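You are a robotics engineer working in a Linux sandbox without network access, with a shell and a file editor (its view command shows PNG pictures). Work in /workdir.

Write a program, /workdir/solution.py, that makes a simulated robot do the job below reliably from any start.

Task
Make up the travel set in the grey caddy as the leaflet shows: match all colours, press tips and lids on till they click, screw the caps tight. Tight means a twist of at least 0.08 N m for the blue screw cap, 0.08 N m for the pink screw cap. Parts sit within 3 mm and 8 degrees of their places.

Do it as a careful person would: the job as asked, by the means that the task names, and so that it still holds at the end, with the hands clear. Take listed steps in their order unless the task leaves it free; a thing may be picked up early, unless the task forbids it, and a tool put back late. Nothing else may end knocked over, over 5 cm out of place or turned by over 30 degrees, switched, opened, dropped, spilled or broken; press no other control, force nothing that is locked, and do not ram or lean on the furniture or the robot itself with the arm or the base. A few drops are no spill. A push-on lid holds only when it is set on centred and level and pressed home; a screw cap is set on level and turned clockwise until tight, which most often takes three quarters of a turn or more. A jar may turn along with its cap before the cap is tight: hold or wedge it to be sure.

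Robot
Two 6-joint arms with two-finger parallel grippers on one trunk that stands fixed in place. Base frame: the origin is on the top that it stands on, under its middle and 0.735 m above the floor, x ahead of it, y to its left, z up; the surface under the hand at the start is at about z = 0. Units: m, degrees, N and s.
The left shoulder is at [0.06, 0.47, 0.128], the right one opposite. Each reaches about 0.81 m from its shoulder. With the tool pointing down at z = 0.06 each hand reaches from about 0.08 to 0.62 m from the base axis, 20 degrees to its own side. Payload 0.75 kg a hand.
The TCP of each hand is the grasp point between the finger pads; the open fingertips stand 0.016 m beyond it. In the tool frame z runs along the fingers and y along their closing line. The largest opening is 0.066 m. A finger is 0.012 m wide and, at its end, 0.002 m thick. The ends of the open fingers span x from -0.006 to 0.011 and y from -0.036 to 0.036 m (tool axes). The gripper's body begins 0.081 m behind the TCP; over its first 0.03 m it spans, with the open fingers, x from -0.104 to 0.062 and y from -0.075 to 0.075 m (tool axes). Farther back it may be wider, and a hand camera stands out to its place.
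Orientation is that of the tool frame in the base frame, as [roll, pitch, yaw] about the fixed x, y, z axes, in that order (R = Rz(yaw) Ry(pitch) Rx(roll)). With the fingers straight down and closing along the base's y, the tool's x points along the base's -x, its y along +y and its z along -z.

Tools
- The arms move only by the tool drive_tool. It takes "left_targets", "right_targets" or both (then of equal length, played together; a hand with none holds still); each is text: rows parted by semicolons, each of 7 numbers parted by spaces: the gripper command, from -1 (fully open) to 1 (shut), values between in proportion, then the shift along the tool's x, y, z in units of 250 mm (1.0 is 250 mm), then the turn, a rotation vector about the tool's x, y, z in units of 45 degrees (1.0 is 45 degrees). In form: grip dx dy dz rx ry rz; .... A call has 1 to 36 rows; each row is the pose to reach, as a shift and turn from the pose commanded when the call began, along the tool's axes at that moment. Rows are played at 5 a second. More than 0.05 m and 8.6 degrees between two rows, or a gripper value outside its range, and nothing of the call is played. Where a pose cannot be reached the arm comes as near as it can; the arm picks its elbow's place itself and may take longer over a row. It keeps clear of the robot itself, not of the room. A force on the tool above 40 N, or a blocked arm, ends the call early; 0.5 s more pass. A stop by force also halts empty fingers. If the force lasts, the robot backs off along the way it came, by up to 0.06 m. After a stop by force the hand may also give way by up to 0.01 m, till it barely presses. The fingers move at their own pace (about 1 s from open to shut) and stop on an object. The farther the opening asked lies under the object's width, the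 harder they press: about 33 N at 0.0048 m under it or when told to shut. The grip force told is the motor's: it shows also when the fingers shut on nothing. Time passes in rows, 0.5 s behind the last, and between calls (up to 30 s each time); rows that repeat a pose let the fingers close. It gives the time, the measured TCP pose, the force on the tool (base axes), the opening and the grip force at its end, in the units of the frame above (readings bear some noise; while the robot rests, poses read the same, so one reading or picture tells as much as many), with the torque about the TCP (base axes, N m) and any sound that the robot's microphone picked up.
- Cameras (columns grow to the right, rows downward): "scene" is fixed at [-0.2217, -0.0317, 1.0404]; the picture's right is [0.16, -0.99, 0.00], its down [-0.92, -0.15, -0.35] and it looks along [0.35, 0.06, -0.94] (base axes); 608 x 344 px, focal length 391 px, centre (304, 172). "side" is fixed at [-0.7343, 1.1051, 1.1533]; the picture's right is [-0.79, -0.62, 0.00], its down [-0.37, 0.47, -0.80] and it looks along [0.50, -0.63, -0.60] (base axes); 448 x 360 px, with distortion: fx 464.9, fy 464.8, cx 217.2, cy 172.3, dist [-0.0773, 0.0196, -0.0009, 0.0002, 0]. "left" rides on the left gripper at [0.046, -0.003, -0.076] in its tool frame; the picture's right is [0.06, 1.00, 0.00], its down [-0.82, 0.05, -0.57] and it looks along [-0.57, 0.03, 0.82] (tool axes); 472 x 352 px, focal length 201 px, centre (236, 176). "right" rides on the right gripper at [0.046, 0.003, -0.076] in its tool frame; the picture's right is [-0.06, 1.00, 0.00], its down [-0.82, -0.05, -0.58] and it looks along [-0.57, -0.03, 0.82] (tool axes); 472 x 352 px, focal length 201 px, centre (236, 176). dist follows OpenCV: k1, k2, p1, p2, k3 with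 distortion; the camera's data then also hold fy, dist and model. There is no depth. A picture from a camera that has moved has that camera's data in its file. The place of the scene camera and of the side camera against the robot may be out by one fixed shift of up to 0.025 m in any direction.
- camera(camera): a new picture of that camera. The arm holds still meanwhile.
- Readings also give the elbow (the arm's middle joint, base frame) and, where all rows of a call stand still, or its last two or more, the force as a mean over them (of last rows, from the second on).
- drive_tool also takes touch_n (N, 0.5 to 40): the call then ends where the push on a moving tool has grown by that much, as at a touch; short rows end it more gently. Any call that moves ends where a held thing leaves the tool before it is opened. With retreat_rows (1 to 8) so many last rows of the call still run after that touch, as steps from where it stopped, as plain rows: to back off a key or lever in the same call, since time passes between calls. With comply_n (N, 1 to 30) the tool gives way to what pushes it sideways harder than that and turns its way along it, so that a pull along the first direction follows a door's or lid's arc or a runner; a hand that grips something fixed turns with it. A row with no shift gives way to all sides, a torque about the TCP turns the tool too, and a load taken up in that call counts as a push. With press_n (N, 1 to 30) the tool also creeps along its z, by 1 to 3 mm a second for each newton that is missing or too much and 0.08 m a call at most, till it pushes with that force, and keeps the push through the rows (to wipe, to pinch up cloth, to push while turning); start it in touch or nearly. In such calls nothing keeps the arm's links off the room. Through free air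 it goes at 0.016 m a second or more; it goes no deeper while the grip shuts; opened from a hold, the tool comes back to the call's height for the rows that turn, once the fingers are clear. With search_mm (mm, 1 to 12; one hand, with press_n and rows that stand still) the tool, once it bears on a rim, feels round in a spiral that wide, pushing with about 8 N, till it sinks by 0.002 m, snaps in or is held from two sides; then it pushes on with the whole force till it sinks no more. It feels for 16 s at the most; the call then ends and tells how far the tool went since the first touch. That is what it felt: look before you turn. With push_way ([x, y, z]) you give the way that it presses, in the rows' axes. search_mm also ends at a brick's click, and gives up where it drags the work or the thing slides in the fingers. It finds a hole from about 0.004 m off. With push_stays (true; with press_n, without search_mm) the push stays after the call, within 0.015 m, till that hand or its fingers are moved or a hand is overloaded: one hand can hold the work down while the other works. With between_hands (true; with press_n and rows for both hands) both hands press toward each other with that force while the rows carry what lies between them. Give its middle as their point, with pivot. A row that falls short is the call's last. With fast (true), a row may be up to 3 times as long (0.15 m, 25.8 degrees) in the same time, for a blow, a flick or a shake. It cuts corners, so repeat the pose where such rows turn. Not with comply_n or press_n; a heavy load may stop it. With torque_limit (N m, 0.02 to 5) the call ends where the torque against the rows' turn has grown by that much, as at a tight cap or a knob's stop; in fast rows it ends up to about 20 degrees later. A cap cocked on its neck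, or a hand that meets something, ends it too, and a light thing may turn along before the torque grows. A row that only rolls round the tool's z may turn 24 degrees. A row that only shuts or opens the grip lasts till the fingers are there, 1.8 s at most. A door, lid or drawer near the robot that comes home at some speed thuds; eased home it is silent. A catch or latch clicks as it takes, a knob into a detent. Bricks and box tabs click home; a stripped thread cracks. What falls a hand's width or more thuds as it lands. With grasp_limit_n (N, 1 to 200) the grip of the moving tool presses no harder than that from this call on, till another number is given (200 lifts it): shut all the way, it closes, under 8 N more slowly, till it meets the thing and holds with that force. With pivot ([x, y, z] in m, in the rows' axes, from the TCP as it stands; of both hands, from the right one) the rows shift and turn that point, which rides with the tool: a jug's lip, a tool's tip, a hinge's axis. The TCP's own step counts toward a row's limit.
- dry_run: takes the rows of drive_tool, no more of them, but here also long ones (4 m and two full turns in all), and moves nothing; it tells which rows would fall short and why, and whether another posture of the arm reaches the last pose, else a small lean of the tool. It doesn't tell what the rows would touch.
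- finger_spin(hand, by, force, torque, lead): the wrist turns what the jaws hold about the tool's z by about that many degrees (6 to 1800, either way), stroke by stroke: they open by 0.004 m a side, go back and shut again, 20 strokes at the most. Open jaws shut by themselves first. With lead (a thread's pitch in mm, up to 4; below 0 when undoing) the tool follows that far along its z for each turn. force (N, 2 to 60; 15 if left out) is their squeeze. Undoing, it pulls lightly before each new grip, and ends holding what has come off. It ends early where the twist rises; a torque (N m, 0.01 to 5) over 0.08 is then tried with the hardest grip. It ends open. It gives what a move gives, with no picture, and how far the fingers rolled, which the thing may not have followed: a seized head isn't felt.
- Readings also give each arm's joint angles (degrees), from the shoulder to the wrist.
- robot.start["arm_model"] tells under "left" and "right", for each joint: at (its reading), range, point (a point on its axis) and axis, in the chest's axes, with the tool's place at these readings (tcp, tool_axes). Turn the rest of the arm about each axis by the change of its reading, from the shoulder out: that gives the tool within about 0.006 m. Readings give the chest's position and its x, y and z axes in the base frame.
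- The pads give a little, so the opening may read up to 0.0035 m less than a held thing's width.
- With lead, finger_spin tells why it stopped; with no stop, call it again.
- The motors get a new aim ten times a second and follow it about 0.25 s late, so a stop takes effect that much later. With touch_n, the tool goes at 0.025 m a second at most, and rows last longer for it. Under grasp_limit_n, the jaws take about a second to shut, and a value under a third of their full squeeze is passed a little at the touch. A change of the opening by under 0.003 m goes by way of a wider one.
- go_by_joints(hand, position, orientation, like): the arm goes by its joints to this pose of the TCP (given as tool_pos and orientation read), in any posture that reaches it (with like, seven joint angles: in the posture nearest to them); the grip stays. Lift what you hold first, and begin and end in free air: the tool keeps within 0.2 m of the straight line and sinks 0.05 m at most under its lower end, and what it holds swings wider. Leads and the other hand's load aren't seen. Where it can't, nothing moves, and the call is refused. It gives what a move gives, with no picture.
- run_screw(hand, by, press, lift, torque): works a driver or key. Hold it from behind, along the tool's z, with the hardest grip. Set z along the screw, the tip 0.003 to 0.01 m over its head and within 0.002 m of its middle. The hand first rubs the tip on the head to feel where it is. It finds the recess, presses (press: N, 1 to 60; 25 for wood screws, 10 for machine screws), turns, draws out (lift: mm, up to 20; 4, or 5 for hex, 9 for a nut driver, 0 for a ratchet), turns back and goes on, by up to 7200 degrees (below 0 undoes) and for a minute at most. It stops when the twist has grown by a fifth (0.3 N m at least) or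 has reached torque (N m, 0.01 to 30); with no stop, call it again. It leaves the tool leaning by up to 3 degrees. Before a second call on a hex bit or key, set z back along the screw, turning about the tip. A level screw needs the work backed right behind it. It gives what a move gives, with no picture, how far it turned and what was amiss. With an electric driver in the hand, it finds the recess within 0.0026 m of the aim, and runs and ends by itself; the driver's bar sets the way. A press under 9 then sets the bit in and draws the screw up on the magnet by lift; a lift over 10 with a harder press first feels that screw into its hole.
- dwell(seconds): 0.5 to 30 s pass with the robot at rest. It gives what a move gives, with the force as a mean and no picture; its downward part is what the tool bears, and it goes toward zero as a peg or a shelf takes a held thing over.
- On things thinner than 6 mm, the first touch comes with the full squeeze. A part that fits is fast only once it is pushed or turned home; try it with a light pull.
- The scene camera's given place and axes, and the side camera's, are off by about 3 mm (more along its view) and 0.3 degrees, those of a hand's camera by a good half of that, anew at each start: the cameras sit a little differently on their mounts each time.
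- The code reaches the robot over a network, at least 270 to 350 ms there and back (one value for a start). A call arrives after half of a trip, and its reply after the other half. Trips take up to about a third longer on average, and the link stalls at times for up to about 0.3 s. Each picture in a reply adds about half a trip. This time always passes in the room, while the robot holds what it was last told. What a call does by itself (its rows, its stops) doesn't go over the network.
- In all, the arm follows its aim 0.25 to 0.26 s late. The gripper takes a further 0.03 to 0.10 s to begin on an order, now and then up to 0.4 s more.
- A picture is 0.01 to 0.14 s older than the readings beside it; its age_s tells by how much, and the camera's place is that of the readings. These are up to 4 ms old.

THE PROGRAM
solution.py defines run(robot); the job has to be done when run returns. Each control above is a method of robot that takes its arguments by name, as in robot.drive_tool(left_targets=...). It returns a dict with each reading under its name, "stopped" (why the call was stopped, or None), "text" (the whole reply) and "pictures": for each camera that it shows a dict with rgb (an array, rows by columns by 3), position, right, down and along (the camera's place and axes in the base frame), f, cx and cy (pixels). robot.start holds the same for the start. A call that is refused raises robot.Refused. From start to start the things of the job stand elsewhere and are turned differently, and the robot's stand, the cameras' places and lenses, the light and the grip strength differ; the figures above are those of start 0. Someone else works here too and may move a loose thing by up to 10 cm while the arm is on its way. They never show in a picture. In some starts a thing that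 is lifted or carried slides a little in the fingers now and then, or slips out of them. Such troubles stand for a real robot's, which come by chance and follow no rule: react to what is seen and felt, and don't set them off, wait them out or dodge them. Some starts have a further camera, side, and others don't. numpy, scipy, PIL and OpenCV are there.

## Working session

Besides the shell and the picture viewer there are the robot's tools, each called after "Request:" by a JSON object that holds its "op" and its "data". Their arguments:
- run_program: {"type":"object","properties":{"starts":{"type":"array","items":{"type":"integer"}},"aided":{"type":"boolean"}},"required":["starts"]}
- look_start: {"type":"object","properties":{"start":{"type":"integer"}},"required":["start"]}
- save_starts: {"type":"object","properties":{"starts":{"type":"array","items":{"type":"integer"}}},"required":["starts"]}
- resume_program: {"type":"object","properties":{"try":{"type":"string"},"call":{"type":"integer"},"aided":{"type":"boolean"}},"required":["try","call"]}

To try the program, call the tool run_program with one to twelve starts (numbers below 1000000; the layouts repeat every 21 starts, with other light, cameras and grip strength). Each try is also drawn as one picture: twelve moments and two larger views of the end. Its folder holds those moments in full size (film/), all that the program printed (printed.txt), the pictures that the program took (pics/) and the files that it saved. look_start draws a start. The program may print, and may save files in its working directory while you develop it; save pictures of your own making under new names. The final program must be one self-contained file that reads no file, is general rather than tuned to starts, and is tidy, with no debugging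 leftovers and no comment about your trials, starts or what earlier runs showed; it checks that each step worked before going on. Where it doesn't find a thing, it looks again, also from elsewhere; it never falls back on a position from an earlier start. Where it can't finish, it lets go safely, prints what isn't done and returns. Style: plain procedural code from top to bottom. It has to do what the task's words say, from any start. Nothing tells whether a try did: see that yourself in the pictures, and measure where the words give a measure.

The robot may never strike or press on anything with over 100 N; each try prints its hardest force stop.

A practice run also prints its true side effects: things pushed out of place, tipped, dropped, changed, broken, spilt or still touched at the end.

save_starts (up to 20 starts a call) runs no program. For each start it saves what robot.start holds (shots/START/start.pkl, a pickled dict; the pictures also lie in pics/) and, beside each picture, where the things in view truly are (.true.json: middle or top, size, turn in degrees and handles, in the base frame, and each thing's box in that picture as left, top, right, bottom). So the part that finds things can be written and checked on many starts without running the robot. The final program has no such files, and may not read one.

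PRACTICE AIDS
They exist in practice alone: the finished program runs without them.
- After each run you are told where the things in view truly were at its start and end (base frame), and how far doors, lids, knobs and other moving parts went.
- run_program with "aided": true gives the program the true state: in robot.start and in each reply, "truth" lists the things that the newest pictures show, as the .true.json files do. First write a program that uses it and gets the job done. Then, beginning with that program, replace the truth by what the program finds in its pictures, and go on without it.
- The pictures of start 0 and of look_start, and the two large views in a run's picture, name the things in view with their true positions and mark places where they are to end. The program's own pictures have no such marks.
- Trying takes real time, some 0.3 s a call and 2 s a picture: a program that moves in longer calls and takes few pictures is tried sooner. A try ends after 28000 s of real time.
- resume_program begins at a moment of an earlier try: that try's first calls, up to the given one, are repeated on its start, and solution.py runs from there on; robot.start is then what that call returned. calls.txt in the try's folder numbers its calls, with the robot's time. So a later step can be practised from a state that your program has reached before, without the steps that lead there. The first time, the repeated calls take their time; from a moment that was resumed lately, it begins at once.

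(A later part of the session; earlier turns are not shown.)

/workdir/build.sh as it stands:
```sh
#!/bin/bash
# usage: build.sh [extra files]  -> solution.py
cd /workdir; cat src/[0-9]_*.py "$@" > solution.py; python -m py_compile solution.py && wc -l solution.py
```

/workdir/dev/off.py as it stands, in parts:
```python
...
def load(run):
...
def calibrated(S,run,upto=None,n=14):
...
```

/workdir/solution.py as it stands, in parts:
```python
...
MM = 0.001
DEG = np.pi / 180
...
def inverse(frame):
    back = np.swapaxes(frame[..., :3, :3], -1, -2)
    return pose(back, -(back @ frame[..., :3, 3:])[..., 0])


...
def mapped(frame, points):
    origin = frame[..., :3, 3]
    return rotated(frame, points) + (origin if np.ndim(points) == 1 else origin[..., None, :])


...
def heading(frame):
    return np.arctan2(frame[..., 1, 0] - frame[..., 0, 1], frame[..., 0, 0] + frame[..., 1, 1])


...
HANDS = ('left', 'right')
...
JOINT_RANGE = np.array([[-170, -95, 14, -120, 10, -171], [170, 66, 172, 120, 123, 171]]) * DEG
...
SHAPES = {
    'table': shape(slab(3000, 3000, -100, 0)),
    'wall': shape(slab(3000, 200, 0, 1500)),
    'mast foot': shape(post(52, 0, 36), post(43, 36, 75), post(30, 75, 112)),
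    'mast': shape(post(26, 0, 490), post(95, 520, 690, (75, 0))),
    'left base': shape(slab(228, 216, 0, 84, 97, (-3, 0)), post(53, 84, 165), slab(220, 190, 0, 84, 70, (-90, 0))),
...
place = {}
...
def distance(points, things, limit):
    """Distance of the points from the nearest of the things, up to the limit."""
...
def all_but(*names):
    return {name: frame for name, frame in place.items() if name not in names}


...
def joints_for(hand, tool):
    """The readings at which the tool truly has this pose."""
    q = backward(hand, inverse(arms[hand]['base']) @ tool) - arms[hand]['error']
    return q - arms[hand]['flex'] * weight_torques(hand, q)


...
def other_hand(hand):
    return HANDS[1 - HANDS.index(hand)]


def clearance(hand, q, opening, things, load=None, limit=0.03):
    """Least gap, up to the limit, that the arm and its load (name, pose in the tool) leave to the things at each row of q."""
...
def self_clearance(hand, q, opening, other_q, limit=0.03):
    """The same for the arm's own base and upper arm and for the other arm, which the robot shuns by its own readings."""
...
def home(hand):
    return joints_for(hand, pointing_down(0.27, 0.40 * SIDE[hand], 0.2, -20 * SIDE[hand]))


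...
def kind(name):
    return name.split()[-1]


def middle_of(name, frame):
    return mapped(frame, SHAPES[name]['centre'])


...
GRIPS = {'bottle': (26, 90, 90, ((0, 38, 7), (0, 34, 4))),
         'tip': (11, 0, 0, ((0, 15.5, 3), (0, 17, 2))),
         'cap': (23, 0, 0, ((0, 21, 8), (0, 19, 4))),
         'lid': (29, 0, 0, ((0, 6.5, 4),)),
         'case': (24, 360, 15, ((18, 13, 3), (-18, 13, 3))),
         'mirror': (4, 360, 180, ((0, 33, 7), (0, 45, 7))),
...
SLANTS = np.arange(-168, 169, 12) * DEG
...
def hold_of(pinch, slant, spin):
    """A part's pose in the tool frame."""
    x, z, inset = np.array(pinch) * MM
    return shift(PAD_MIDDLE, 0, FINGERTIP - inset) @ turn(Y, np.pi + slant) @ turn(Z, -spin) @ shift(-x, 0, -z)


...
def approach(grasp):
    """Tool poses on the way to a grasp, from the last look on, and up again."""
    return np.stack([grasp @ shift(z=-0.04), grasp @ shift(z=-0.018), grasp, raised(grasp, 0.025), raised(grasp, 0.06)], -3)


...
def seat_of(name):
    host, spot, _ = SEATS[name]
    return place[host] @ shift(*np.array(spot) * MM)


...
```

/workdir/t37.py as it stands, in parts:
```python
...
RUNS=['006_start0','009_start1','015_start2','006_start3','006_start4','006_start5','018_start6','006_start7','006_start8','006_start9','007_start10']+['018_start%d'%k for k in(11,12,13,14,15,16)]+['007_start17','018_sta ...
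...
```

View /workdir/start0/pics/000_scene.png

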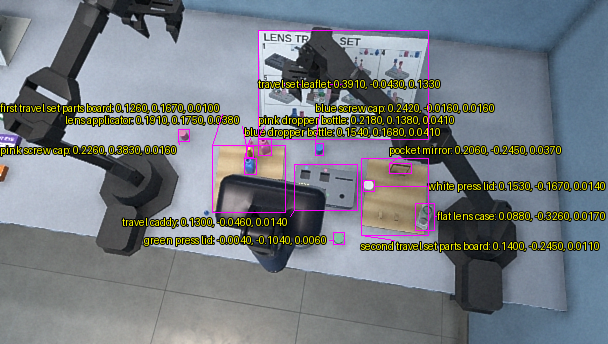

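```bash
cd /workdir && cat dev/off.py t37.py t39.py; ls runs | head -80; ls v | head -50
```

```text
import pickle,glob,sys,time,cv2,numpy as np
np.set_printoptions(precision=2,suppress=True,linewidth=190)
def load(run):
    run=run if run.startswith('runs') else 'runs/'+run
    log,ref=pickle.load(open(run+'/log.pkl','rb'))
    files=sorted(f for f in glob.glob(run+'/pics/*.png') if not f.split('/')[-1].startswith('000'))
    k=0
    for name,kw,r in log[1:]:
        if name=='camera':
            r['pictures'][kw['camera']]['rgb']=cv2.imread(files[k])[...,::-1].copy();r['file']=files[k];k+=1
    return log
NAMES={'travel caddy':'caddy','flat lens case':'case','pocket mirror':'mirror','lens applicator':'applicator','travel set leaflet':'leaflet','first travel set parts board':'left board','second travel set parts board':'right board'}
def short(n): return NAMES.get(n) or n.split()[0]+' '+n.split()[-1]
def truths(log,upto=None):
    d={}
    for e in log[:upto]:
        for t in e[2].get('truth') or []: d[short(t['name'])]=t
    return d
class Start:
    def __init__(s,log): s.start=log[0][2]
def views_of(S,log,upto=None):
    "S = the solution module"
    S.begin(Start(log));V=[]
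    for i,(name,kw,r) in enumerate(log[:upto]):
        if name=='camera':
            class R: camera=staticmethod(lambda camera:r)
            S.session['robot']=R;v=S.look(kw['camera']);v['call']=i;V.append(v)
        elif name not in('start','dry_run'): S.note(r)
    return V
import os
def calibrated(S,run,upto=None,n=14):
    "views with the calibration of the first n pictures (cached)"
    log=load(run);V=views_of(S,log,upto);f='v/cal_%s.pkl'%run.replace('runs/','')
    for h in S.HANDS: S.learn_mount(h,V[:n])
    for v in V[n:]: v['q']=S.joints_in_picture(v)
    if not os.path.exists(f):
        S.balance_colours(V[:n]);sg=S.sight_caddy(V[:n]);c=S.calibrate(sg);sg=S.sight_caddy(V[:n],[c]);c=S.calibrate(sg);print(run,'miss',np.array([x['miss'] for x in sg]))
        pickle.dump((c,{h:{k:S.arms[h][k] for k in('error','flex','base','mount','balance')} for h in S.HANDS}),open(f,'wb'))
    c,a=pickle.load(open(f,'rb'))
    for h in a: S.arms[h].update(a[h])
    S.place['caddy']=c
    return log,[S.prepare(v) for v in V]
def true_frame(S,t,tr):
    "truth pose (upright) in the calibrated frame, through the caddy"
    c=tr['caddy'];W=S.place['caddy']@S.inverse(S.shift(*c['centre'][:2],0)@S.turn(2,c['yaw']*S.DEG))
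    W=S.shift(*(S.place['caddy'][:2,3]-c['centre'][:2]),0)
    return W@S.shift(*t['centre'][:2],t['foot_top_z'][0])@S.turn(2,t['yaw']*S.DEG)
def overlay(S,v,names,scale=3,box=None,things=None,frames=None):
    im=cv2.resize(v['raw'][...,::-1],None,fx=scale,fy=scale,interpolation=cv2.INTER_CUBIC)
    for n in names:
        T=(frames or {}).get(n,S.place.get(n))
        if T is None: continue
        p,at,nn,mx,sz=S.edges_in_view(n,T,v,S.all_but(n) if things is None else things)
        for a in at: cv2.circle(im,(int((a[0]+0.5)*scale),int((a[1]+0.5)*scale)),1,(0,0,255),-1)
    return im
def patch_of(S,v,n,T,size=240,r=None,things=None,draw=True):
    loc=S.mapped(S.inverse(v['camera'])@T,S.SHAPES[n]['centre']);u=S.pixels(v,loc)
    r=r or int(min(150,max(12,1.25*S.length(S.SHAPES[n]['half'])*201/S.length(loc))));sc=size/(2*r)
    M=np.array([[sc,0,size/2-sc*u[0]],[0,sc,size/2-sc*u[1]]]);im=cv2.warpAffine(np.ascontiguousarray(v['raw'][...,::-1]),M,(size,size),flags=cv2.INTER_CUBIC)
    if draw:
        for a in S.edges_in_view(n,T,v,S.all_but(n) if things is None else things)[1]: cv2.circle(im,tuple((M@[*a,1]*8).astype(int).tolist()),7,(0,0,255),-1,cv2.LINE_AA,3)
    return im
def sheet(ims,cols,out='v/a.png'):
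    ims=list(ims)
    while len(ims)%cols: ims.append(ims[0]*0)
    cv2.imwrite(out,np.vstack([np.hstack(ims[i:i+cols]) for i in range(0,len(ims),cols)]))
def closeups(S,runs,kind,near=0.17):
    "yields run, name, views near the part (while it stood where it first stood), truth frame, truth"
    for run in runs:
        log,V=calibrated(S,run);tr=truths(log,V[13]['call']+1)
        for n,t in tr.items():
            if not n.endswith(kind): continue
            T=true_frame(S,t,tr);c=S.mapped(T,S.SHAPES[n]['centre']);vs=[]
            for v in V:
                now=truths(log,v['call']+1).get(n)
                if not now or np.abs(np.subtract(now['centre'],t['centre'])).max()>0.0015: continue
                loc=S.mapped(S.inverse(v['camera']),c);u=S.pixels(v,loc)
                if 0.03<loc[2] and S.length(loc)<near and 20<u[0]<450 and 10<u[1]<330 and not S.behind_fingers(v,c,u): vs.append(v)
            yield run,n,vs,T,t
import sys;sys.path.insert(0,'dev')
from off import *
RUNS=['006_start0','009_start1','015_start2','006_start3','006_start4','006_start5','018_start6','006_start7','006_start8','006_start9','007_start10']+['018_start%d'%k for k in(11,12,13,14,15,16)]+['007_start17','018_start18','018_start19']
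if __name__=='__main__':
  import solution as S
  for run in RUNS:
    log,V=calibrated(S,run);tr=truths(log,V[13]['call']+1)
    if run==RUNS[0]: print(tr['case'])
    print(run,len(V),[(n,t['tilt']) for n,t in tr.items() if t.get('tilt',0)>1.5],'missing',[n for n in S.SEATS if n not in tr])
from t37 import *
import solution as S,os
np.set_printoptions(precision=1)
if not os.environ.get('V'): S.dbg=lambda *a:0
for k in map(int,sys.argv[1:]):
    run=RUNS[k];log,V=calibrated(S,run);V=V[:14];tr=truths(log,V[13]['call']+1);d=S.place['caddy'][:2,3]-tr['caddy']['centre'][:2]
    t0=time.time();S.locate_fixtures(V);t1=time.time();out=[]
    for n in('leaflet','left board','right board','mirror','applicator'):
        t=tr[n];T=S.place[n];F=T@S.inverse(S.LEAFLET_PANEL) if n=='leaflet' else T
        e=(F[:3,3]-np.r_[d+t['centre'][:2],t['foot_top_z'][0]])*1000;y=(S.heading(F)/S.DEG-t['yaw']+180)%360-180
        if n=='applicator':y=0
        if np.abs(e).max()>8 or abs(y)>2.5 or os.environ.get('V'): out.append('   !! %s %s %.1f'%(n,e,y))
    for n in S.LOOSE:
        f=S.locate(n,V);t=tr.get(n)
        if not f: out.append('   !! %s none'%n);continue
        S.place[n]=T=f['pose'];s='%s views %d filled %.2f share %.2f count %.0f'%(n,f['views'],f['filled'],f['share'],f['count'])
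        if not t: out.append('   ?? '+s+str(S.middle_of(n,T)));continue
        e=(S.middle_of(n,T)-np.r_[d,0]-t['centre'])*1000;tl=S.lean(T)/S.DEG;y=0
        if n=='case' or 'bottle' in n and tl<20: y=(S.heading(T)/S.DEG-t['yaw']+180)%360-180
        if 'bottle' in n: y=(y+45)%90-45
        bad=np.abs(e).max()>6.5 or abs(tl-t.get('tilt',0))>6 or abs(y)>6
        if bad or f['filled']<0.45 or f['share']<0.6 or os.environ.get('V'): out.append('   %s %s err %s tilt %.0f/%.0f yaw %.0f'%('!!' if bad else '  ',s,e,tl,t.get('tilt',0),y))
    print(k,run,'%.1fs %.1fs'%(t1-t0,time.time()-t1));print('\n'.join(out))
    pickle.dump(dict(S.place),open('v/place_%d.pkl'%k,'wb'))
002_start0
003_start0
004_start0
004_start13
004_start2
004_start6
005_start0
006_start0
006_start1
006_start2
006_start3
006_start4
006_start5
006_start6
006_start7
006_start8
006_start9
007_start0
007_start10
007_start17
007_start5
008_start1
008_start2
009_start1
009_start2
010_start1
011_start1
012_start1
013_start1
014_start1
014_start2
014_start3
015_start1
015_start2
015_start8
016_start2
017_start2
018_start11
018_start12
018_start13
018_start14
018_start15
018_start16
018_start18
018_start19
018_start6
V.pkl
a.png
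all.txt
b.png
body.pkl
c.png
cal_006_start0.pkl
cal_006_start3.pkl
cal_006_start4.pkl
cal_006_start5.pkl
cal_006_start7.pkl
cal_006_start8.pkl
cal_006_start9.pkl
cal_007_start0.pkl
cal_007_start10.pkl
cal_007_start17.pkl
cal_007_start5.pkl
cal_009_start1.pkl
cal_009_start2.pkl
cal_014_start2.pkl
cal_015_start2.pkl
cal_018_start11.pkl
cal_018_start12.pkl
cal_018_start13.pkl
cal_018_start14.pkl
cal_018_start15.pkl
cal_018_start16.pkl
cal_018_start18.pkl
cal_018_start19.pkl
cal_018_start6.pkl
dim_applicator.pkl
dim_bottle.pkl
dim_cap.pkl
dim_case.pkl
dim_lid.pkl
dim_tip.pkl
m0.png
m1.png
o1.txt
o2.txt
place_0.pkl
place_1.pkl
place_10.pkl
place_11.pkl
place_12.pkl
place_13.pkl
place_14.pkl
place_15.pkl
place_16.pkl
place_17.pkl
```

```bash
cd /workdir && cat > t45.py <<'EOF'
from t37 import *
import solution as S
from solution import *
S.dbg=lambda *a:0
def why(k,name,pinches=None,top=6):
    log,V=calibrated(S,RUNS[k],40);S.place.update(pickle.load(open('v/place_%d.pkl'%k,'rb')))
    for n in ('blue bottle','pink bottle'): place[n]=seat_of(n)
    width,sym,step,pins=GRIPS[kind(name)];frame=place[name];print(k,name,middle_of(name,frame)*1000,'axis',frame[:3,2],'caddy',place['caddy'][:2,3]*1000,heading(place['caddy'])/DEG)
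    print('   near',{n:round(distance(mapped(frame,SHAPES[name]['hull']),{n:T},0.06).min()*1000) for n,T in all_but(name).items() if distance(mapped(frame,SHAPES[name]['hull']),{n:T},0.06).min()<0.05})
    rows=[]
    for hand in HANDS:
     for pinch in pinches or pins:
      for sl in SLANTS:
        for sp in np.arange(0,360,step or 15)*DEG:
            P=frame@inverse(hold_of(pinch,sl,sp))
            if P[2,2]>-0.3 or abs(P[2,1])>0.6: continue
            q=joints_for(hand,approach(P))
            spare=(np.minimum(q-JOINT_RANGE[0],JOINT_RANGE[1]-q)/DEG).min(0)
            if not spare.min()>-3: continue
            g={n:clearance(hand,q,(width+6)*MM,{n:T},None,0.03).min()*1000 for n,T in all_but(name).items()}
            g['self']=self_clearance(hand,q,(width+6)*MM,home(other_hand(hand))).min()*1000
            rows.append((round(min(min(g.values()),spare.min()),1),hand,pinch,round(sl/DEG),round(sp/DEG),spare.round(),{n:round(x,1) for n,x in g.items() if x<8}))
    for r in sorted(rows,key=lambda r:-r[0])[:top]: print('   ',r)
if __name__=='__main__':
    why(18,'pink tip');why(7,'blue tip')
EOF
./build.sh && python t45.py
```

```text
1552 solution.py
18 pink tip [264.25  98.26   7.76] axis [ 0.89  0.38 -0.24] caddy [129.54 -47.52] -88.42053385654627
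   near {'table': 2, 'leaflet': -2, 'left board': 18}
    (np.float64(-0.1), 'left', (0, 15.5, 3), 156, 300, array([83., 31., 76., 67., 42., 40.]), {'table': np.float64(0.5), 'leaflet': np.float64(-0.1), 'caddy': np.float64(3.6), 'left board': np.float64(2.6), 'blue bottle': np.float64(4.9)})
    (np.float64(-0.1), 'right', (0, 15.5, 3), 156, 300, array([83., 22., 63., 54., 35., 63.]), {'table': np.float64(0.5), 'leaflet': np.float64(-0.1), 'caddy': np.float64(3.6), 'left board': np.float64(2.6), 'blue bottle': np.float64(4.9)})
    (np.float64(-0.2), 'left', (0, 15.5, 3), 144, 285, array([86., 40., 66., 69., 50., 30.]), {'table': np.float64(-0.2), 'leaflet': np.float64(0.1), 'left board': np.float64(3.6)})
    (np.float64(-0.2), 'right', (0, 15.5, 3), 144, 285, array([85., 17., 45., 76., 48., 98.]), {'table': np.float64(-0.2), 'leaflet': np.float64(0.1), 'left board': np.float64(3.6)})
    (np.float64(-0.3), 'left', (0, 17, 2), 144, 285, array([86., 40., 66., 69., 50., 30.]), {'table': np.float64(0.2), 'leaflet': np.float64(-0.3), 'left board': np.float64(4.3)})
    (np.float64(-0.3), 'right', (0, 17, 2), 144, 285, array([85., 17., 45., 76., 48., 98.]), {'table': np.float64(0.2), 'leaflet': np.float64(-0.3), 'left board': np.float64(4.3)})
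7 blue tip [190.22  47.88   6.98] axis [ 0.17 -0.95 -0.24] caddy [129.2 -43. ] -94.08726581513285
   near {'table': 1, 'caddy': 5, 'left board': 22, 'blue bottle': 26}
    (np.float64(-1.0), 'left', (0, 15.5, 3), 132, 255, array([100.,  51.,  51., 104.,   9., 152.]), {'table': np.float64(1.2), 'caddy': np.float64(-1.0)})
    (np.float64(-1.1), 'left', (0, 15.5, 3), -132, 75, array([100.,  52.,  50., 104.,   8.,   5.]), {'table': np.float64(1.2), 'caddy': np.float64(-1.1), 'applicator': np.float64(1.4)})
    (np.float64(-1.1), 'left', (0, 15.5, 3), -132, 90, array([92., 52., 48., 87.,  7.,  0.]), {'table': np.float64(-1.1), 'caddy': np.float64(-0.8)})
    (np.float64(-1.1), 'left', (0, 15.5, 3), 132, 240, array([106.,  50.,  53.,  74.,  17., 129.]), {'table': np.float64(-1.1), 'caddy': np.float64(-0.9)})
    (np.float64(-1.1), 'left', (0, 15.5, 3), 132, 270, array([ 92.,  51.,  49.,  89.,   8., 149.]), {'table': np.float64(-1.1), 'caddy': np.float64(-0.7)})
    (np.float64(-1.2), 'left', (0, 17, 2), 144, 240, array([107.,  51.,  41.,  28.,   9.,  83.]), {'table': np.float64(-1.2), 'caddy': np.float64(-1.1), 'left board': np.float64(5.7), 'applicator': np.float64(5.6)})
```

```bash
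cd /workdir && grep -v "trim\|held\|loose\|caddy\|CHECKP" runs/015_start1/dbg.txt | cut -c1-170 | head -150
```

```text
[48 68] misses [0.68 0.75 2.57 1.12 1.19 1.14 0.73 1.51 1.75 1.4  1.43 1.21]
[48 68] blue bottle {'cost': 0.01, 'hand': 'left', 'pinch': (0, 40, 7), 'slant': 0.0, 'spin': 0.0, 'opening': 0.04, 'release': 0.04, 'turn': 0.0}
[57 84]   gripped 24.80
[57 84]   hold [ 0.35 -0.   -0.3   0.    0.1   0.  ]
[59 85]   way [ 0.7  -0.71  0.  ] [ 0.23 -0.97 -0.  ]
[67 97]   hover [-2.7   0.15  3.13  0.21  9.28  0.26]
[68 98]   dip [-0.44  0.45  0.75  0.17  8.64 -0.3 ] 0.80
[69 100]   dip [-0.38  0.24 -1.65  0.17  8.64 -0.3 ] 0.90
[70 101]   dip [-0.83 -0.16 -4.06 -0.06  8.58 -0.21] 1.70
[71 103]   slide [ 1.02 -0.09 -4.28  0.06  8.5  -0.71] 1.40
[72 105]   straight [ 3.34  0.32 -5.15  0.2  -0.61 -0.15] -0.80
[73 107]   sink [-0.04 -0.09 -4.87 -0.06 -0.04 -0.35] -1.60
[74 108]   down -7.87 [ 0.02 -0.59 -6.57 -0.06 -0.03 -0.25] 0.70
[75 110]   down -10.87 [ 0.37 -0.94 -8.57 -0.06 -0.03 -0.25] 1.50
[76 111]   down -13.87 [  0.57  -0.72 -12.08  -0.06  -0.03  -0.25] 1.40
[77 112]   down -16.87 [  0.42  -0.72 -14.78   0.01   0.04  -0.25] 1.30
[78 114]   down -19.87 [  0.67  -0.73 -17.98   0.01  -0.1   -0.25] 1.40
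[79 115]   down -22.87 [  0.45  -0.51 -20.49   0.01  -0.1   -0.25] 0.40
[80 117]   down -25.87 [  0.45  -0.51 -20.99   0.01  -0.1   -0.25] 9.10
[84 121]   seated blue bottle 0.88 74.15 [-0.18  0.03  0.01 -0.21  0.28  0.06]
[84 121]   truth [0.008, 0.074]
[84 121] blue tip {'cost': 0.01, 'hand': 'left', 'pinch': (0, 15.5, 2), 'slant': 0.0, 'spin': 0.0, 'opening': 0.03, 'release': 0.02, 'turn': 0.0}
[92 133]   gripped 9.20
[92 133]   hold [-0.61 -0.    1.51 -0.   -0.22  1.  ]
[94 135]   way [ 0.23 -0.97  0.  ] [ 0.23 -0.97 -0.  ]
[96 138]   seated blue bottle 0.81 30.35 [-0.01 -0.03  0.01  0.45  0.11  0.04]
[98 140]   seated blue bottle 0.76 37.75 [-0.03  0.01  0.   -0.06  0.22  0.05]
[101 144]   hover [-1.83  0.79  3.47  0.27 12.98  0.23]
[102 146]   dip [-0.89  0.66 -0.74  0.25 12.89  0.22] 1.10
[103 147]   dip [-1.61  0.21 -3.99  0.13 13.45 -0.12] 0.00
[104 149]   dip [-1.39  0.1  -5.58  0.06 13.57 -0.11] 0.50
[105 151]   slide [ 4.26  0.2  -5.97  0.08 12.84 -0.15] 1.90
[106 153]   straight [ 3.83  1.24 -6.24  0.19 -0.3   0.12] 0.20
[107 154]   sink [ 1.92  0.41 -6.25 -0.03  0.07 -0.18] -0.30
[108 156]   down -9.25 [ 2.25  0.49 -7.64  0.02 -0.15 -0.18] 2.70
[109 157]    > drive_tool heard: snap
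[109 157]   down -12.25 [ 2.04  0.07 -8.54 -0.08 -0.13 -0.18] 8.60
[113 162]   seated blue tip 0.53 23.87 [ 0.08  0.38 -0.03 -0.51  0.04 -0.  ]
[113 162]   truth [0.067, 0.091]
[113 162] blue cap {'cost': 0.01, 'hand': 'left', 'pinch': (0, 21, 8), 'slant': 0.0, 'spin': 0.0, 'opening': 0.04, 'release': 0.03, 'turn': 0.0}
[120 174]   gripped 21.50
[120 174]   hold [ 0.31 -0.   -2.26  0.    0.2   1.87]
[122 176]   way [-0.23  0.97  0.  ] [ 0.23 -0.97 -0.  ]
[124 179]   seated blue bottle 0.81 39.91 [ 0.11  0.27 -0.02 -0.54  0.32  0.12]
[127 183]   seated blue bottle 0.93 33.63 [ 0.18  0.11  0.01 -0.18  0.45  0.01]
[129 186]   hover [1.43 0.57 4.91 0.09 4.75 0.51]
[130 188]   dip [ 0.63 -0.34 -1.17 -0.19  5.23  0.02] 0.70
[131 189]   dip [ 0.98 -0.63 -3.37 -0.19  5.23  0.02] 0.80
[132 190]   dip [ 1.77 -0.16 -5.18 -0.12  5.11  0.01] 4.70
[133 192]   slide [-0.11 -0.03 -4.99  0.05  4.96  0.01] -1.10
[134 194]   straight [-2.76  0.03 -4.98  0.02  0.86 -0.02] -1.20
[135 196]   sink [-1.43 -0.16 -4.59  0.05  0.54 -0.32] -1.30
[136 197]   down -7.59 [-2.07 -0.05 -5.49 -0.02  0.66 -0.32] 6.50
[137 199]   turned 0 [-0.35  0.12 -6.2 ] q6 -43.38 lag [ 0.12 -0.02 -0.65] 7.00 [-0.17, -0.03, 0.06] 21.50
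[138 201]   turned 1 [-0.1   0.47 -6.22] q6 -73.68 lag [ 0.2  -0.05 -0.38] 1.30 [-0.17, -0.06, 0.05] 21.50
[139 203]   turned 2 [-0.25  0.28 -6.63] q6 -103.71 lag [-0.08 -0.06 -0.54] 5.30 [0.02, 0.12, 0.05] 21.50
[140 205]   turned 3 [-0.1   0.42 -6.65] q6 -134.18 lag [-0.42 -0.15 -0.23] 3.60 [-0.06, 0.02, 0.05] 21.50
[141 207]   turned 4 [ 0.03  0.13 -6.84] q6 -164.68 lag [-0.41 -0.18 -0.22] 2.00 [-0.1, 0.0, 0.05] 21.50
[141 207] REFUSED drive_tool row 1 steps farther than a row can; nothing moved
[141 207] Traceback (most recent call last):
  File "solution.py", line 1255, in run
    (globals().get('experiment') or _job)(_Rec(robot))
    ~~~~~~~~~~~~~~~~~~~~~~~~~~~~~~~~~~~~~^^^^^^^^^^^^^
  File "solution.py", line 1324, in experiment
    do(name)
    ~~^^^^^^
  File "solution.py", line 1318, in do
    if kind(name)=='cap': checkpoint('on '+name);screw_test(name,plan,rel)
                                                 ~~~~~~~~~~^^^^^^^^^^^^^^^
  File "solution.py", line 1300, in screw_test
    f=bear(hand,goal,-6*UP,5);r=_out[1][-1][2]
  File "solution.py", line 601, in bear
    return play(hand, aims, **options)[hand + '_ft_force'][Z]
           ~~~~^^^^^^^^^^^^^^^^^^^^^^^
  File "solution.py", line 433, in play
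    reply = note(session['robot'].drive_tool(**{hand + '_targets': as_rows(hand, arm['aim'], batch, arm['opening'])}, **options))
                 ~~~~~~~~~~~~~~~~~~~~~~~~~~~^^^^^^^^^^^^^^^^^^^^^^^^^^^^^^^^^^^^^^^^^^^^^^^^^^^^^^^^^^^^^^^^^^^^^^^^^^^^^^^^^^^^
  File "solution.py", line 1240, in call
    r = getattr(s.r, name)(**k)
           ~~~~~~~~~~~~^^
Refused: row 1 steps farther than a row can; nothing moved

[141 207] real 244 cpu 11
```

```bash
cd /workdir && cut -c1-200 runs/017_start2/dbg.txt | head -70; python - <<'EOF'
import pickle
log,_=pickle.load(open('/workdir/runs/017_start2/log.pkl','rb'))
for e in log[3:5]: print(e[0],e[1],{k:v for k,v in e[2].items() if k not in('pictures','truth')})
EOF
```

```text
[1 372]   turned 11.38 [ 1.75  0.08 -9.65] lag -0.64 2.90 [-0.06, -0.09, 0.08]
[2 372]    truth [('caddy', -82.0, 0.0), ('blue bottle', -84.0, 0.008), ('blue cap', 29.0, 0.064)]
[2 372] CHECKPOINT t0 call 2
[3 374]   turned 23.13 [ 1.81  0.19 -9.86] lag -0.24 3.10 [-0.06, -0.05, 0.02]
[4 375]   turned 34.85 [ 1.76  0.23 -9.98] lag -0.26 4.60 [0.05, -0.04, 0.05]
[5 377]   turned 46.56 [  1.67   0.23 -10.09] lag -0.34 3.40 [-0.02, -0.04, 0.05]
[6 378]   turned 57.93 [  1.69   0.27 -10.21] lag -0.67 3.50 [-0.05, 0.11, 0.06]
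[7 380]   turned 69.33 [  1.59   0.13 -10.03] lag -0.68 2.00 [-0.08, 0.07, 0.04]
[8 381]   turned 80.68 [  1.69   0.37 -10.25] lag -0.76 3.00 [-0.1, 0.05, 0.07]
[9 381]    truth [('caddy', -82.0, 0.0), ('blue bottle', -84.0, 0.008), ('blue cap', -40.0, 0.063)]
[9 381] CHECKPOINT t6 call 9
[10 383]   turned 92.24 [  1.61   0.33 -10.27] lag -0.60 3.90 [-0.06, 0.06, 0.05]
[11 385]   turned 103.84 [  1.44   0.02 -10.49] lag -0.53 4.30 [-0.1, 0.09, 0.1]
[17 403]     trim [ 0.41 -0.91  1.58] [-0.18 -0.11  0.22]
[18 404]     trim [ 0.11  0.47 -0.94] [-0.04 -0.12 -0.07]
[19 406] regripped [ 79.52  24.72  81.85  -2.34  74.16 125.61] [  1.44   0.12 -10.29]
[20 408]   turned 115.68 [ 0.97 -0.9  -9.73] lag -0.37 9.60 [0.05, 0.03, 0.19]
[21 408]    truth [('caddy', -82.0, 0.0), ('blue bottle', -87.0, 0.008), ('blue cap', -70.0, 0.063)]
[21 408] CHECKPOINT t9 call 21
[22 410]   turned 127.33 [ 0.59 -0.61 -9.83] lag -0.54 5.70 [-0.08, 0.04, 0.19]
[23 410]    truth [('caddy', -82.0, 0.0), ('blue bottle', -87.0, 0.008), ('blue cap', -81.0, 0.063)]
[23 410] CHECKPOINT t10 call 23
[24 412]   turned 138.54 [ -0.52  -0.19 -10.  ] lag -1.03 6.20 [0.06, 0.11, 0.39]
[25 412]    truth [('caddy', -83.0, 0.0), ('blue bottle', -89.0, 0.008), ('blue cap', -83.0, 0.063)]
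[25 412] CHECKPOINT t11 call 25
[26 414]   turned 150.12 [-2.95  0.31 -9.7 ] lag -0.55 6.50 [0.11, 0.01, 0.19]
[27 414]    truth [('caddy', -83.0, 0.0), ('blue bottle', -88.0, 0.008), ('blue cap', -82.0, 0.063)]
[27 414] CHECKPOINT t12 call 27
[28 416]   turned 162.10 [-4.66  0.7  -9.87] lag -0.45 7.70 [0.11, -0.02, 0.17]
[29 416]    truth [('caddy', -83.0, 0.0), ('blue bottle', -84.0, 0.008), ('blue cap', -78.0, 0.063)]
[29 416] CHECKPOINT t13 call 29
[30 418]   turned 174.11 [-6.07  2.29 -9.15] lag -0.59 9.20 [0.11, 0.04, 0.18]
[31 418]    truth [('caddy', -83.0, 0.0), ('blue bottle', -85.0, 0.007), ('blue cap', -79.0, 0.062)]
[31 418] CHECKPOINT t14 call 31
[32 420]   turned 186.33 [-6.21  2.59 -8.72] lag -0.49 10.10 [0.12, -0.01, 0.1]
[33 422]    > drive_tool stopped in row 3 (left hand): the held thing left the tool; the commanded pose is now the measured one
[33 422] Traceback (most recent call last):
  File "solution.py", line 1255, in run
    (globals().get('experiment') or _job)(_Rec(robot))
    ~~~~~~~~~~~~~~~~~~~~~~~~~~~~~~~~~~~~~^^^^^^^^^^^^^
  File "solution.py", line 1303, in experiment
    q0=arm['q'][5];f=step(a,2);total+=(q0-arm['q'][5])/DEG;r=_out[1][-1][2]
                     ~~~~^^^^^
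  File "solution.py", line 1295, in step
    return bear(hand,raised(M,rel()[2]*MM)@turn(Z,now-a*DEG),-6*UP,rows)
  File "solution.py", line 601, in bear
    return play(hand, aims, **options)[hand + '_ft_force'][Z]
           ~~~~^^^^^^^^^^^^^^^^^^^^^^^
  File "solution.py", line 437, in play
    raise Trouble('the %s arm was stopped: %s' % (hand, reply['stopped'] or 'out of reach'))
<run_path>.Trouble: the left arm was stopped: stopped in row 3 (left hand): the held thing left the tool; the commanded pose is now the measured one

[33 422] real 84 cpu 0
drive_tool {'left_targets': '1.000000 0.000486 -0.000829 0.000122 0.000003 0.000762 0.127712;1.000000 0.000503 -0.001905 0.000249 0.000402 0.000751 0.255183;1.000000 0.000503 -0.001905 0.000249 0.000402 0.000751 0.255183'} {'stopped': None, 'text': "t: 373.7\nleft_tool_pos: [0.1486, 0.0121, 0.0892]\nleft_orientation: [-179.9, -2.1, 26.1]\nleft_ft_force: [1.3, -2.1, 3.1]\nleft_torque: [-0.06, -0.05, 0.02]\nleft_grip_width: 0.0212\nleft_finger_force: 32.9\nleft_joint angles: [79.9, 25.1, 0.0, 81.5, -2.2, 74.1, -73.4]\nleft_elbow: [0.0921, 0.292, 0.3741]\nright_tool_pos: [0.2684, -0.4001, 0.1992]\nright_orientation: [179.8, -0.2, -160.6]\nright_ft_force: [0.3, -0.1, -0.2]\nright_torque: [-0.01, 0.0, 0.03]\nright_grip_width: 0.066\nright_finger_force: 0.1\nright_joint angles: [18.4, -26.1, 0.0, 120.8, 0.2, 85.5, -1.1]\nright_elbow: [-0.0141, -0.4951, 0.424]\nleft joints allow a turn about the tool's z of: [100.0, -240.0]\nchest position: [-0.0002, 0.0, 0.128]\nchest axes: [[1.0, 0.0, 0.0], [0.0, 1.0, 0.0], [0.0, 0.0, 1.0]]", 't': 373.7, 'left_tool_pos': [0.1486, 0.0121, 0.0892], 'left_orientation': [-179.9, -2.1, 26.1], 'left_ft_force': [1.3, -2.1, 3.1], 'left_torque': [-0.06, -0.05, 0.02], 'left_grip_width': 0.0212, 'left_finger_force':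 32.9, 'left_joint angles': [79.9, 25.1, 0.0, 81.5, -2.2, 74.1, -73.4], 'left_elbow': [0.0921, 0.292, 0.3741], 'right_tool_pos': [0.2684, -0.4001, 0.1992], 'right_orientation': [179.8, -0.2, -160.6], 'right_ft_force': [0.3, -0.1, -0.2], 'right_torque': [-0.01, 0.0, 0.03], 'right_grip_width': 0.066, 'right_finger_force': 0.1, 'right_joint angles': [18.4, -26.1, 0.0, 120.8, 0.2, 85.5, -1.1], 'right_elbow': [-0.0141, -0.4951, 0.424], "left joints allow a turn about the tool's z of": [100.0, -240.0], 'chest position': [-0.0002, 0.0, 0.128], 'chest axes': [[1.0, 0.0, 0.0], [0.0, 1.0, 0.0], [0.0, 0.0, 1.0]]}
drive_tool {'left_targets': '1.000000 0.002819 -0.000360 0.000368 0.000399 0.000209 0.128758;1.000000 0.002822 -0.001475 0.000647 0.000801 0.000150 0.259351;1.000000 0.002822 -0.001475 0.000647 0.000801 0.000150 0.259351'} {'stopped': None, 'text': "t: 375.2\nleft_tool_pos: [0.1483, 0.0126, 0.0891]\nleft_orientation: [-179.4, -2.1, 14.3]\nleft_ft_force: [1.7, -2.4, 4.6]\nleft_torque: [0.05, -0.04, 0.05]\nleft_grip_width: 0.0212\nleft_finger_force: 32.7\nleft_joint angles: [80.0, 25.1, 0.0, 81.6, -2.2, 74.1, -85.1]\nleft_elbow: [0.0919, 0.292, 0.375]\nright_tool_pos: [0.2684, -0.4001, 0.1992]\nright_orientation: [179.8, -0.2, -160.6]\nright_ft_force: [0.3, -0.2, -1.0]\nright_torque: [0.02, 0.01, -0.02]\nright_grip_width: 0.066\nright_finger_force: 0.0\nright_joint angles: [18.4, -26.1, 0.0, 120.8, 0.2, 85.5, -1.1]\nright_elbow: [-0.0141, -0.4951, 0.424]\nleft joints allow a turn about the tool's z of: [90.0, -260.0]\nchest position: [-0.0002, 0.0, 0.128]\nchest axes: [[1.0, 0.0, 0.0], [0.0, 1.0, 0.0], [0.0, 0.0, 1.0]]", 't': 375.2, 'left_tool_pos': [0.1483, 0.0126, 0.0891], 'left_orientation': [-179.4, -2.1, 14.3], 'left_ft_force': [1.7, -2.4, 4.6], 'left_torque': [0.05, -0.04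, 0.05], 'left_grip_width': 0.0212, 'left_finger_force': 32.7, 'left_joint angles': [80.0, 25.1, 0.0, 81.6, -2.2, 74.1, -85.1], 'left_elbow': [0.0919, 0.292, 0.375], 'right_tool_pos': [0.2684, -0.4001, 0.1992], 'right_orientation': [179.8, -0.2, -160.6], 'right_ft_force': [0.3, -0.2, -1.0], 'right_torque': [0.02, 0.01, -0.02], 'right_grip_width': 0.066, 'right_finger_force': 0.0, 'right_joint angles': [18.4, -26.1, 0.0, 120.8, 0.2, 85.5, -1.1], 'right_elbow': [-0.0141, -0.4951, 0.424], "left joints allow a turn about the tool's z of": [90.0, -260.0], 'chest position': [-0.0002, 0.0, 0.128], 'chest axes': [[1.0, 0.0, 0.0], [0.0, 1.0, 0.0], [0.0, 0.0, 1.0]]}
```

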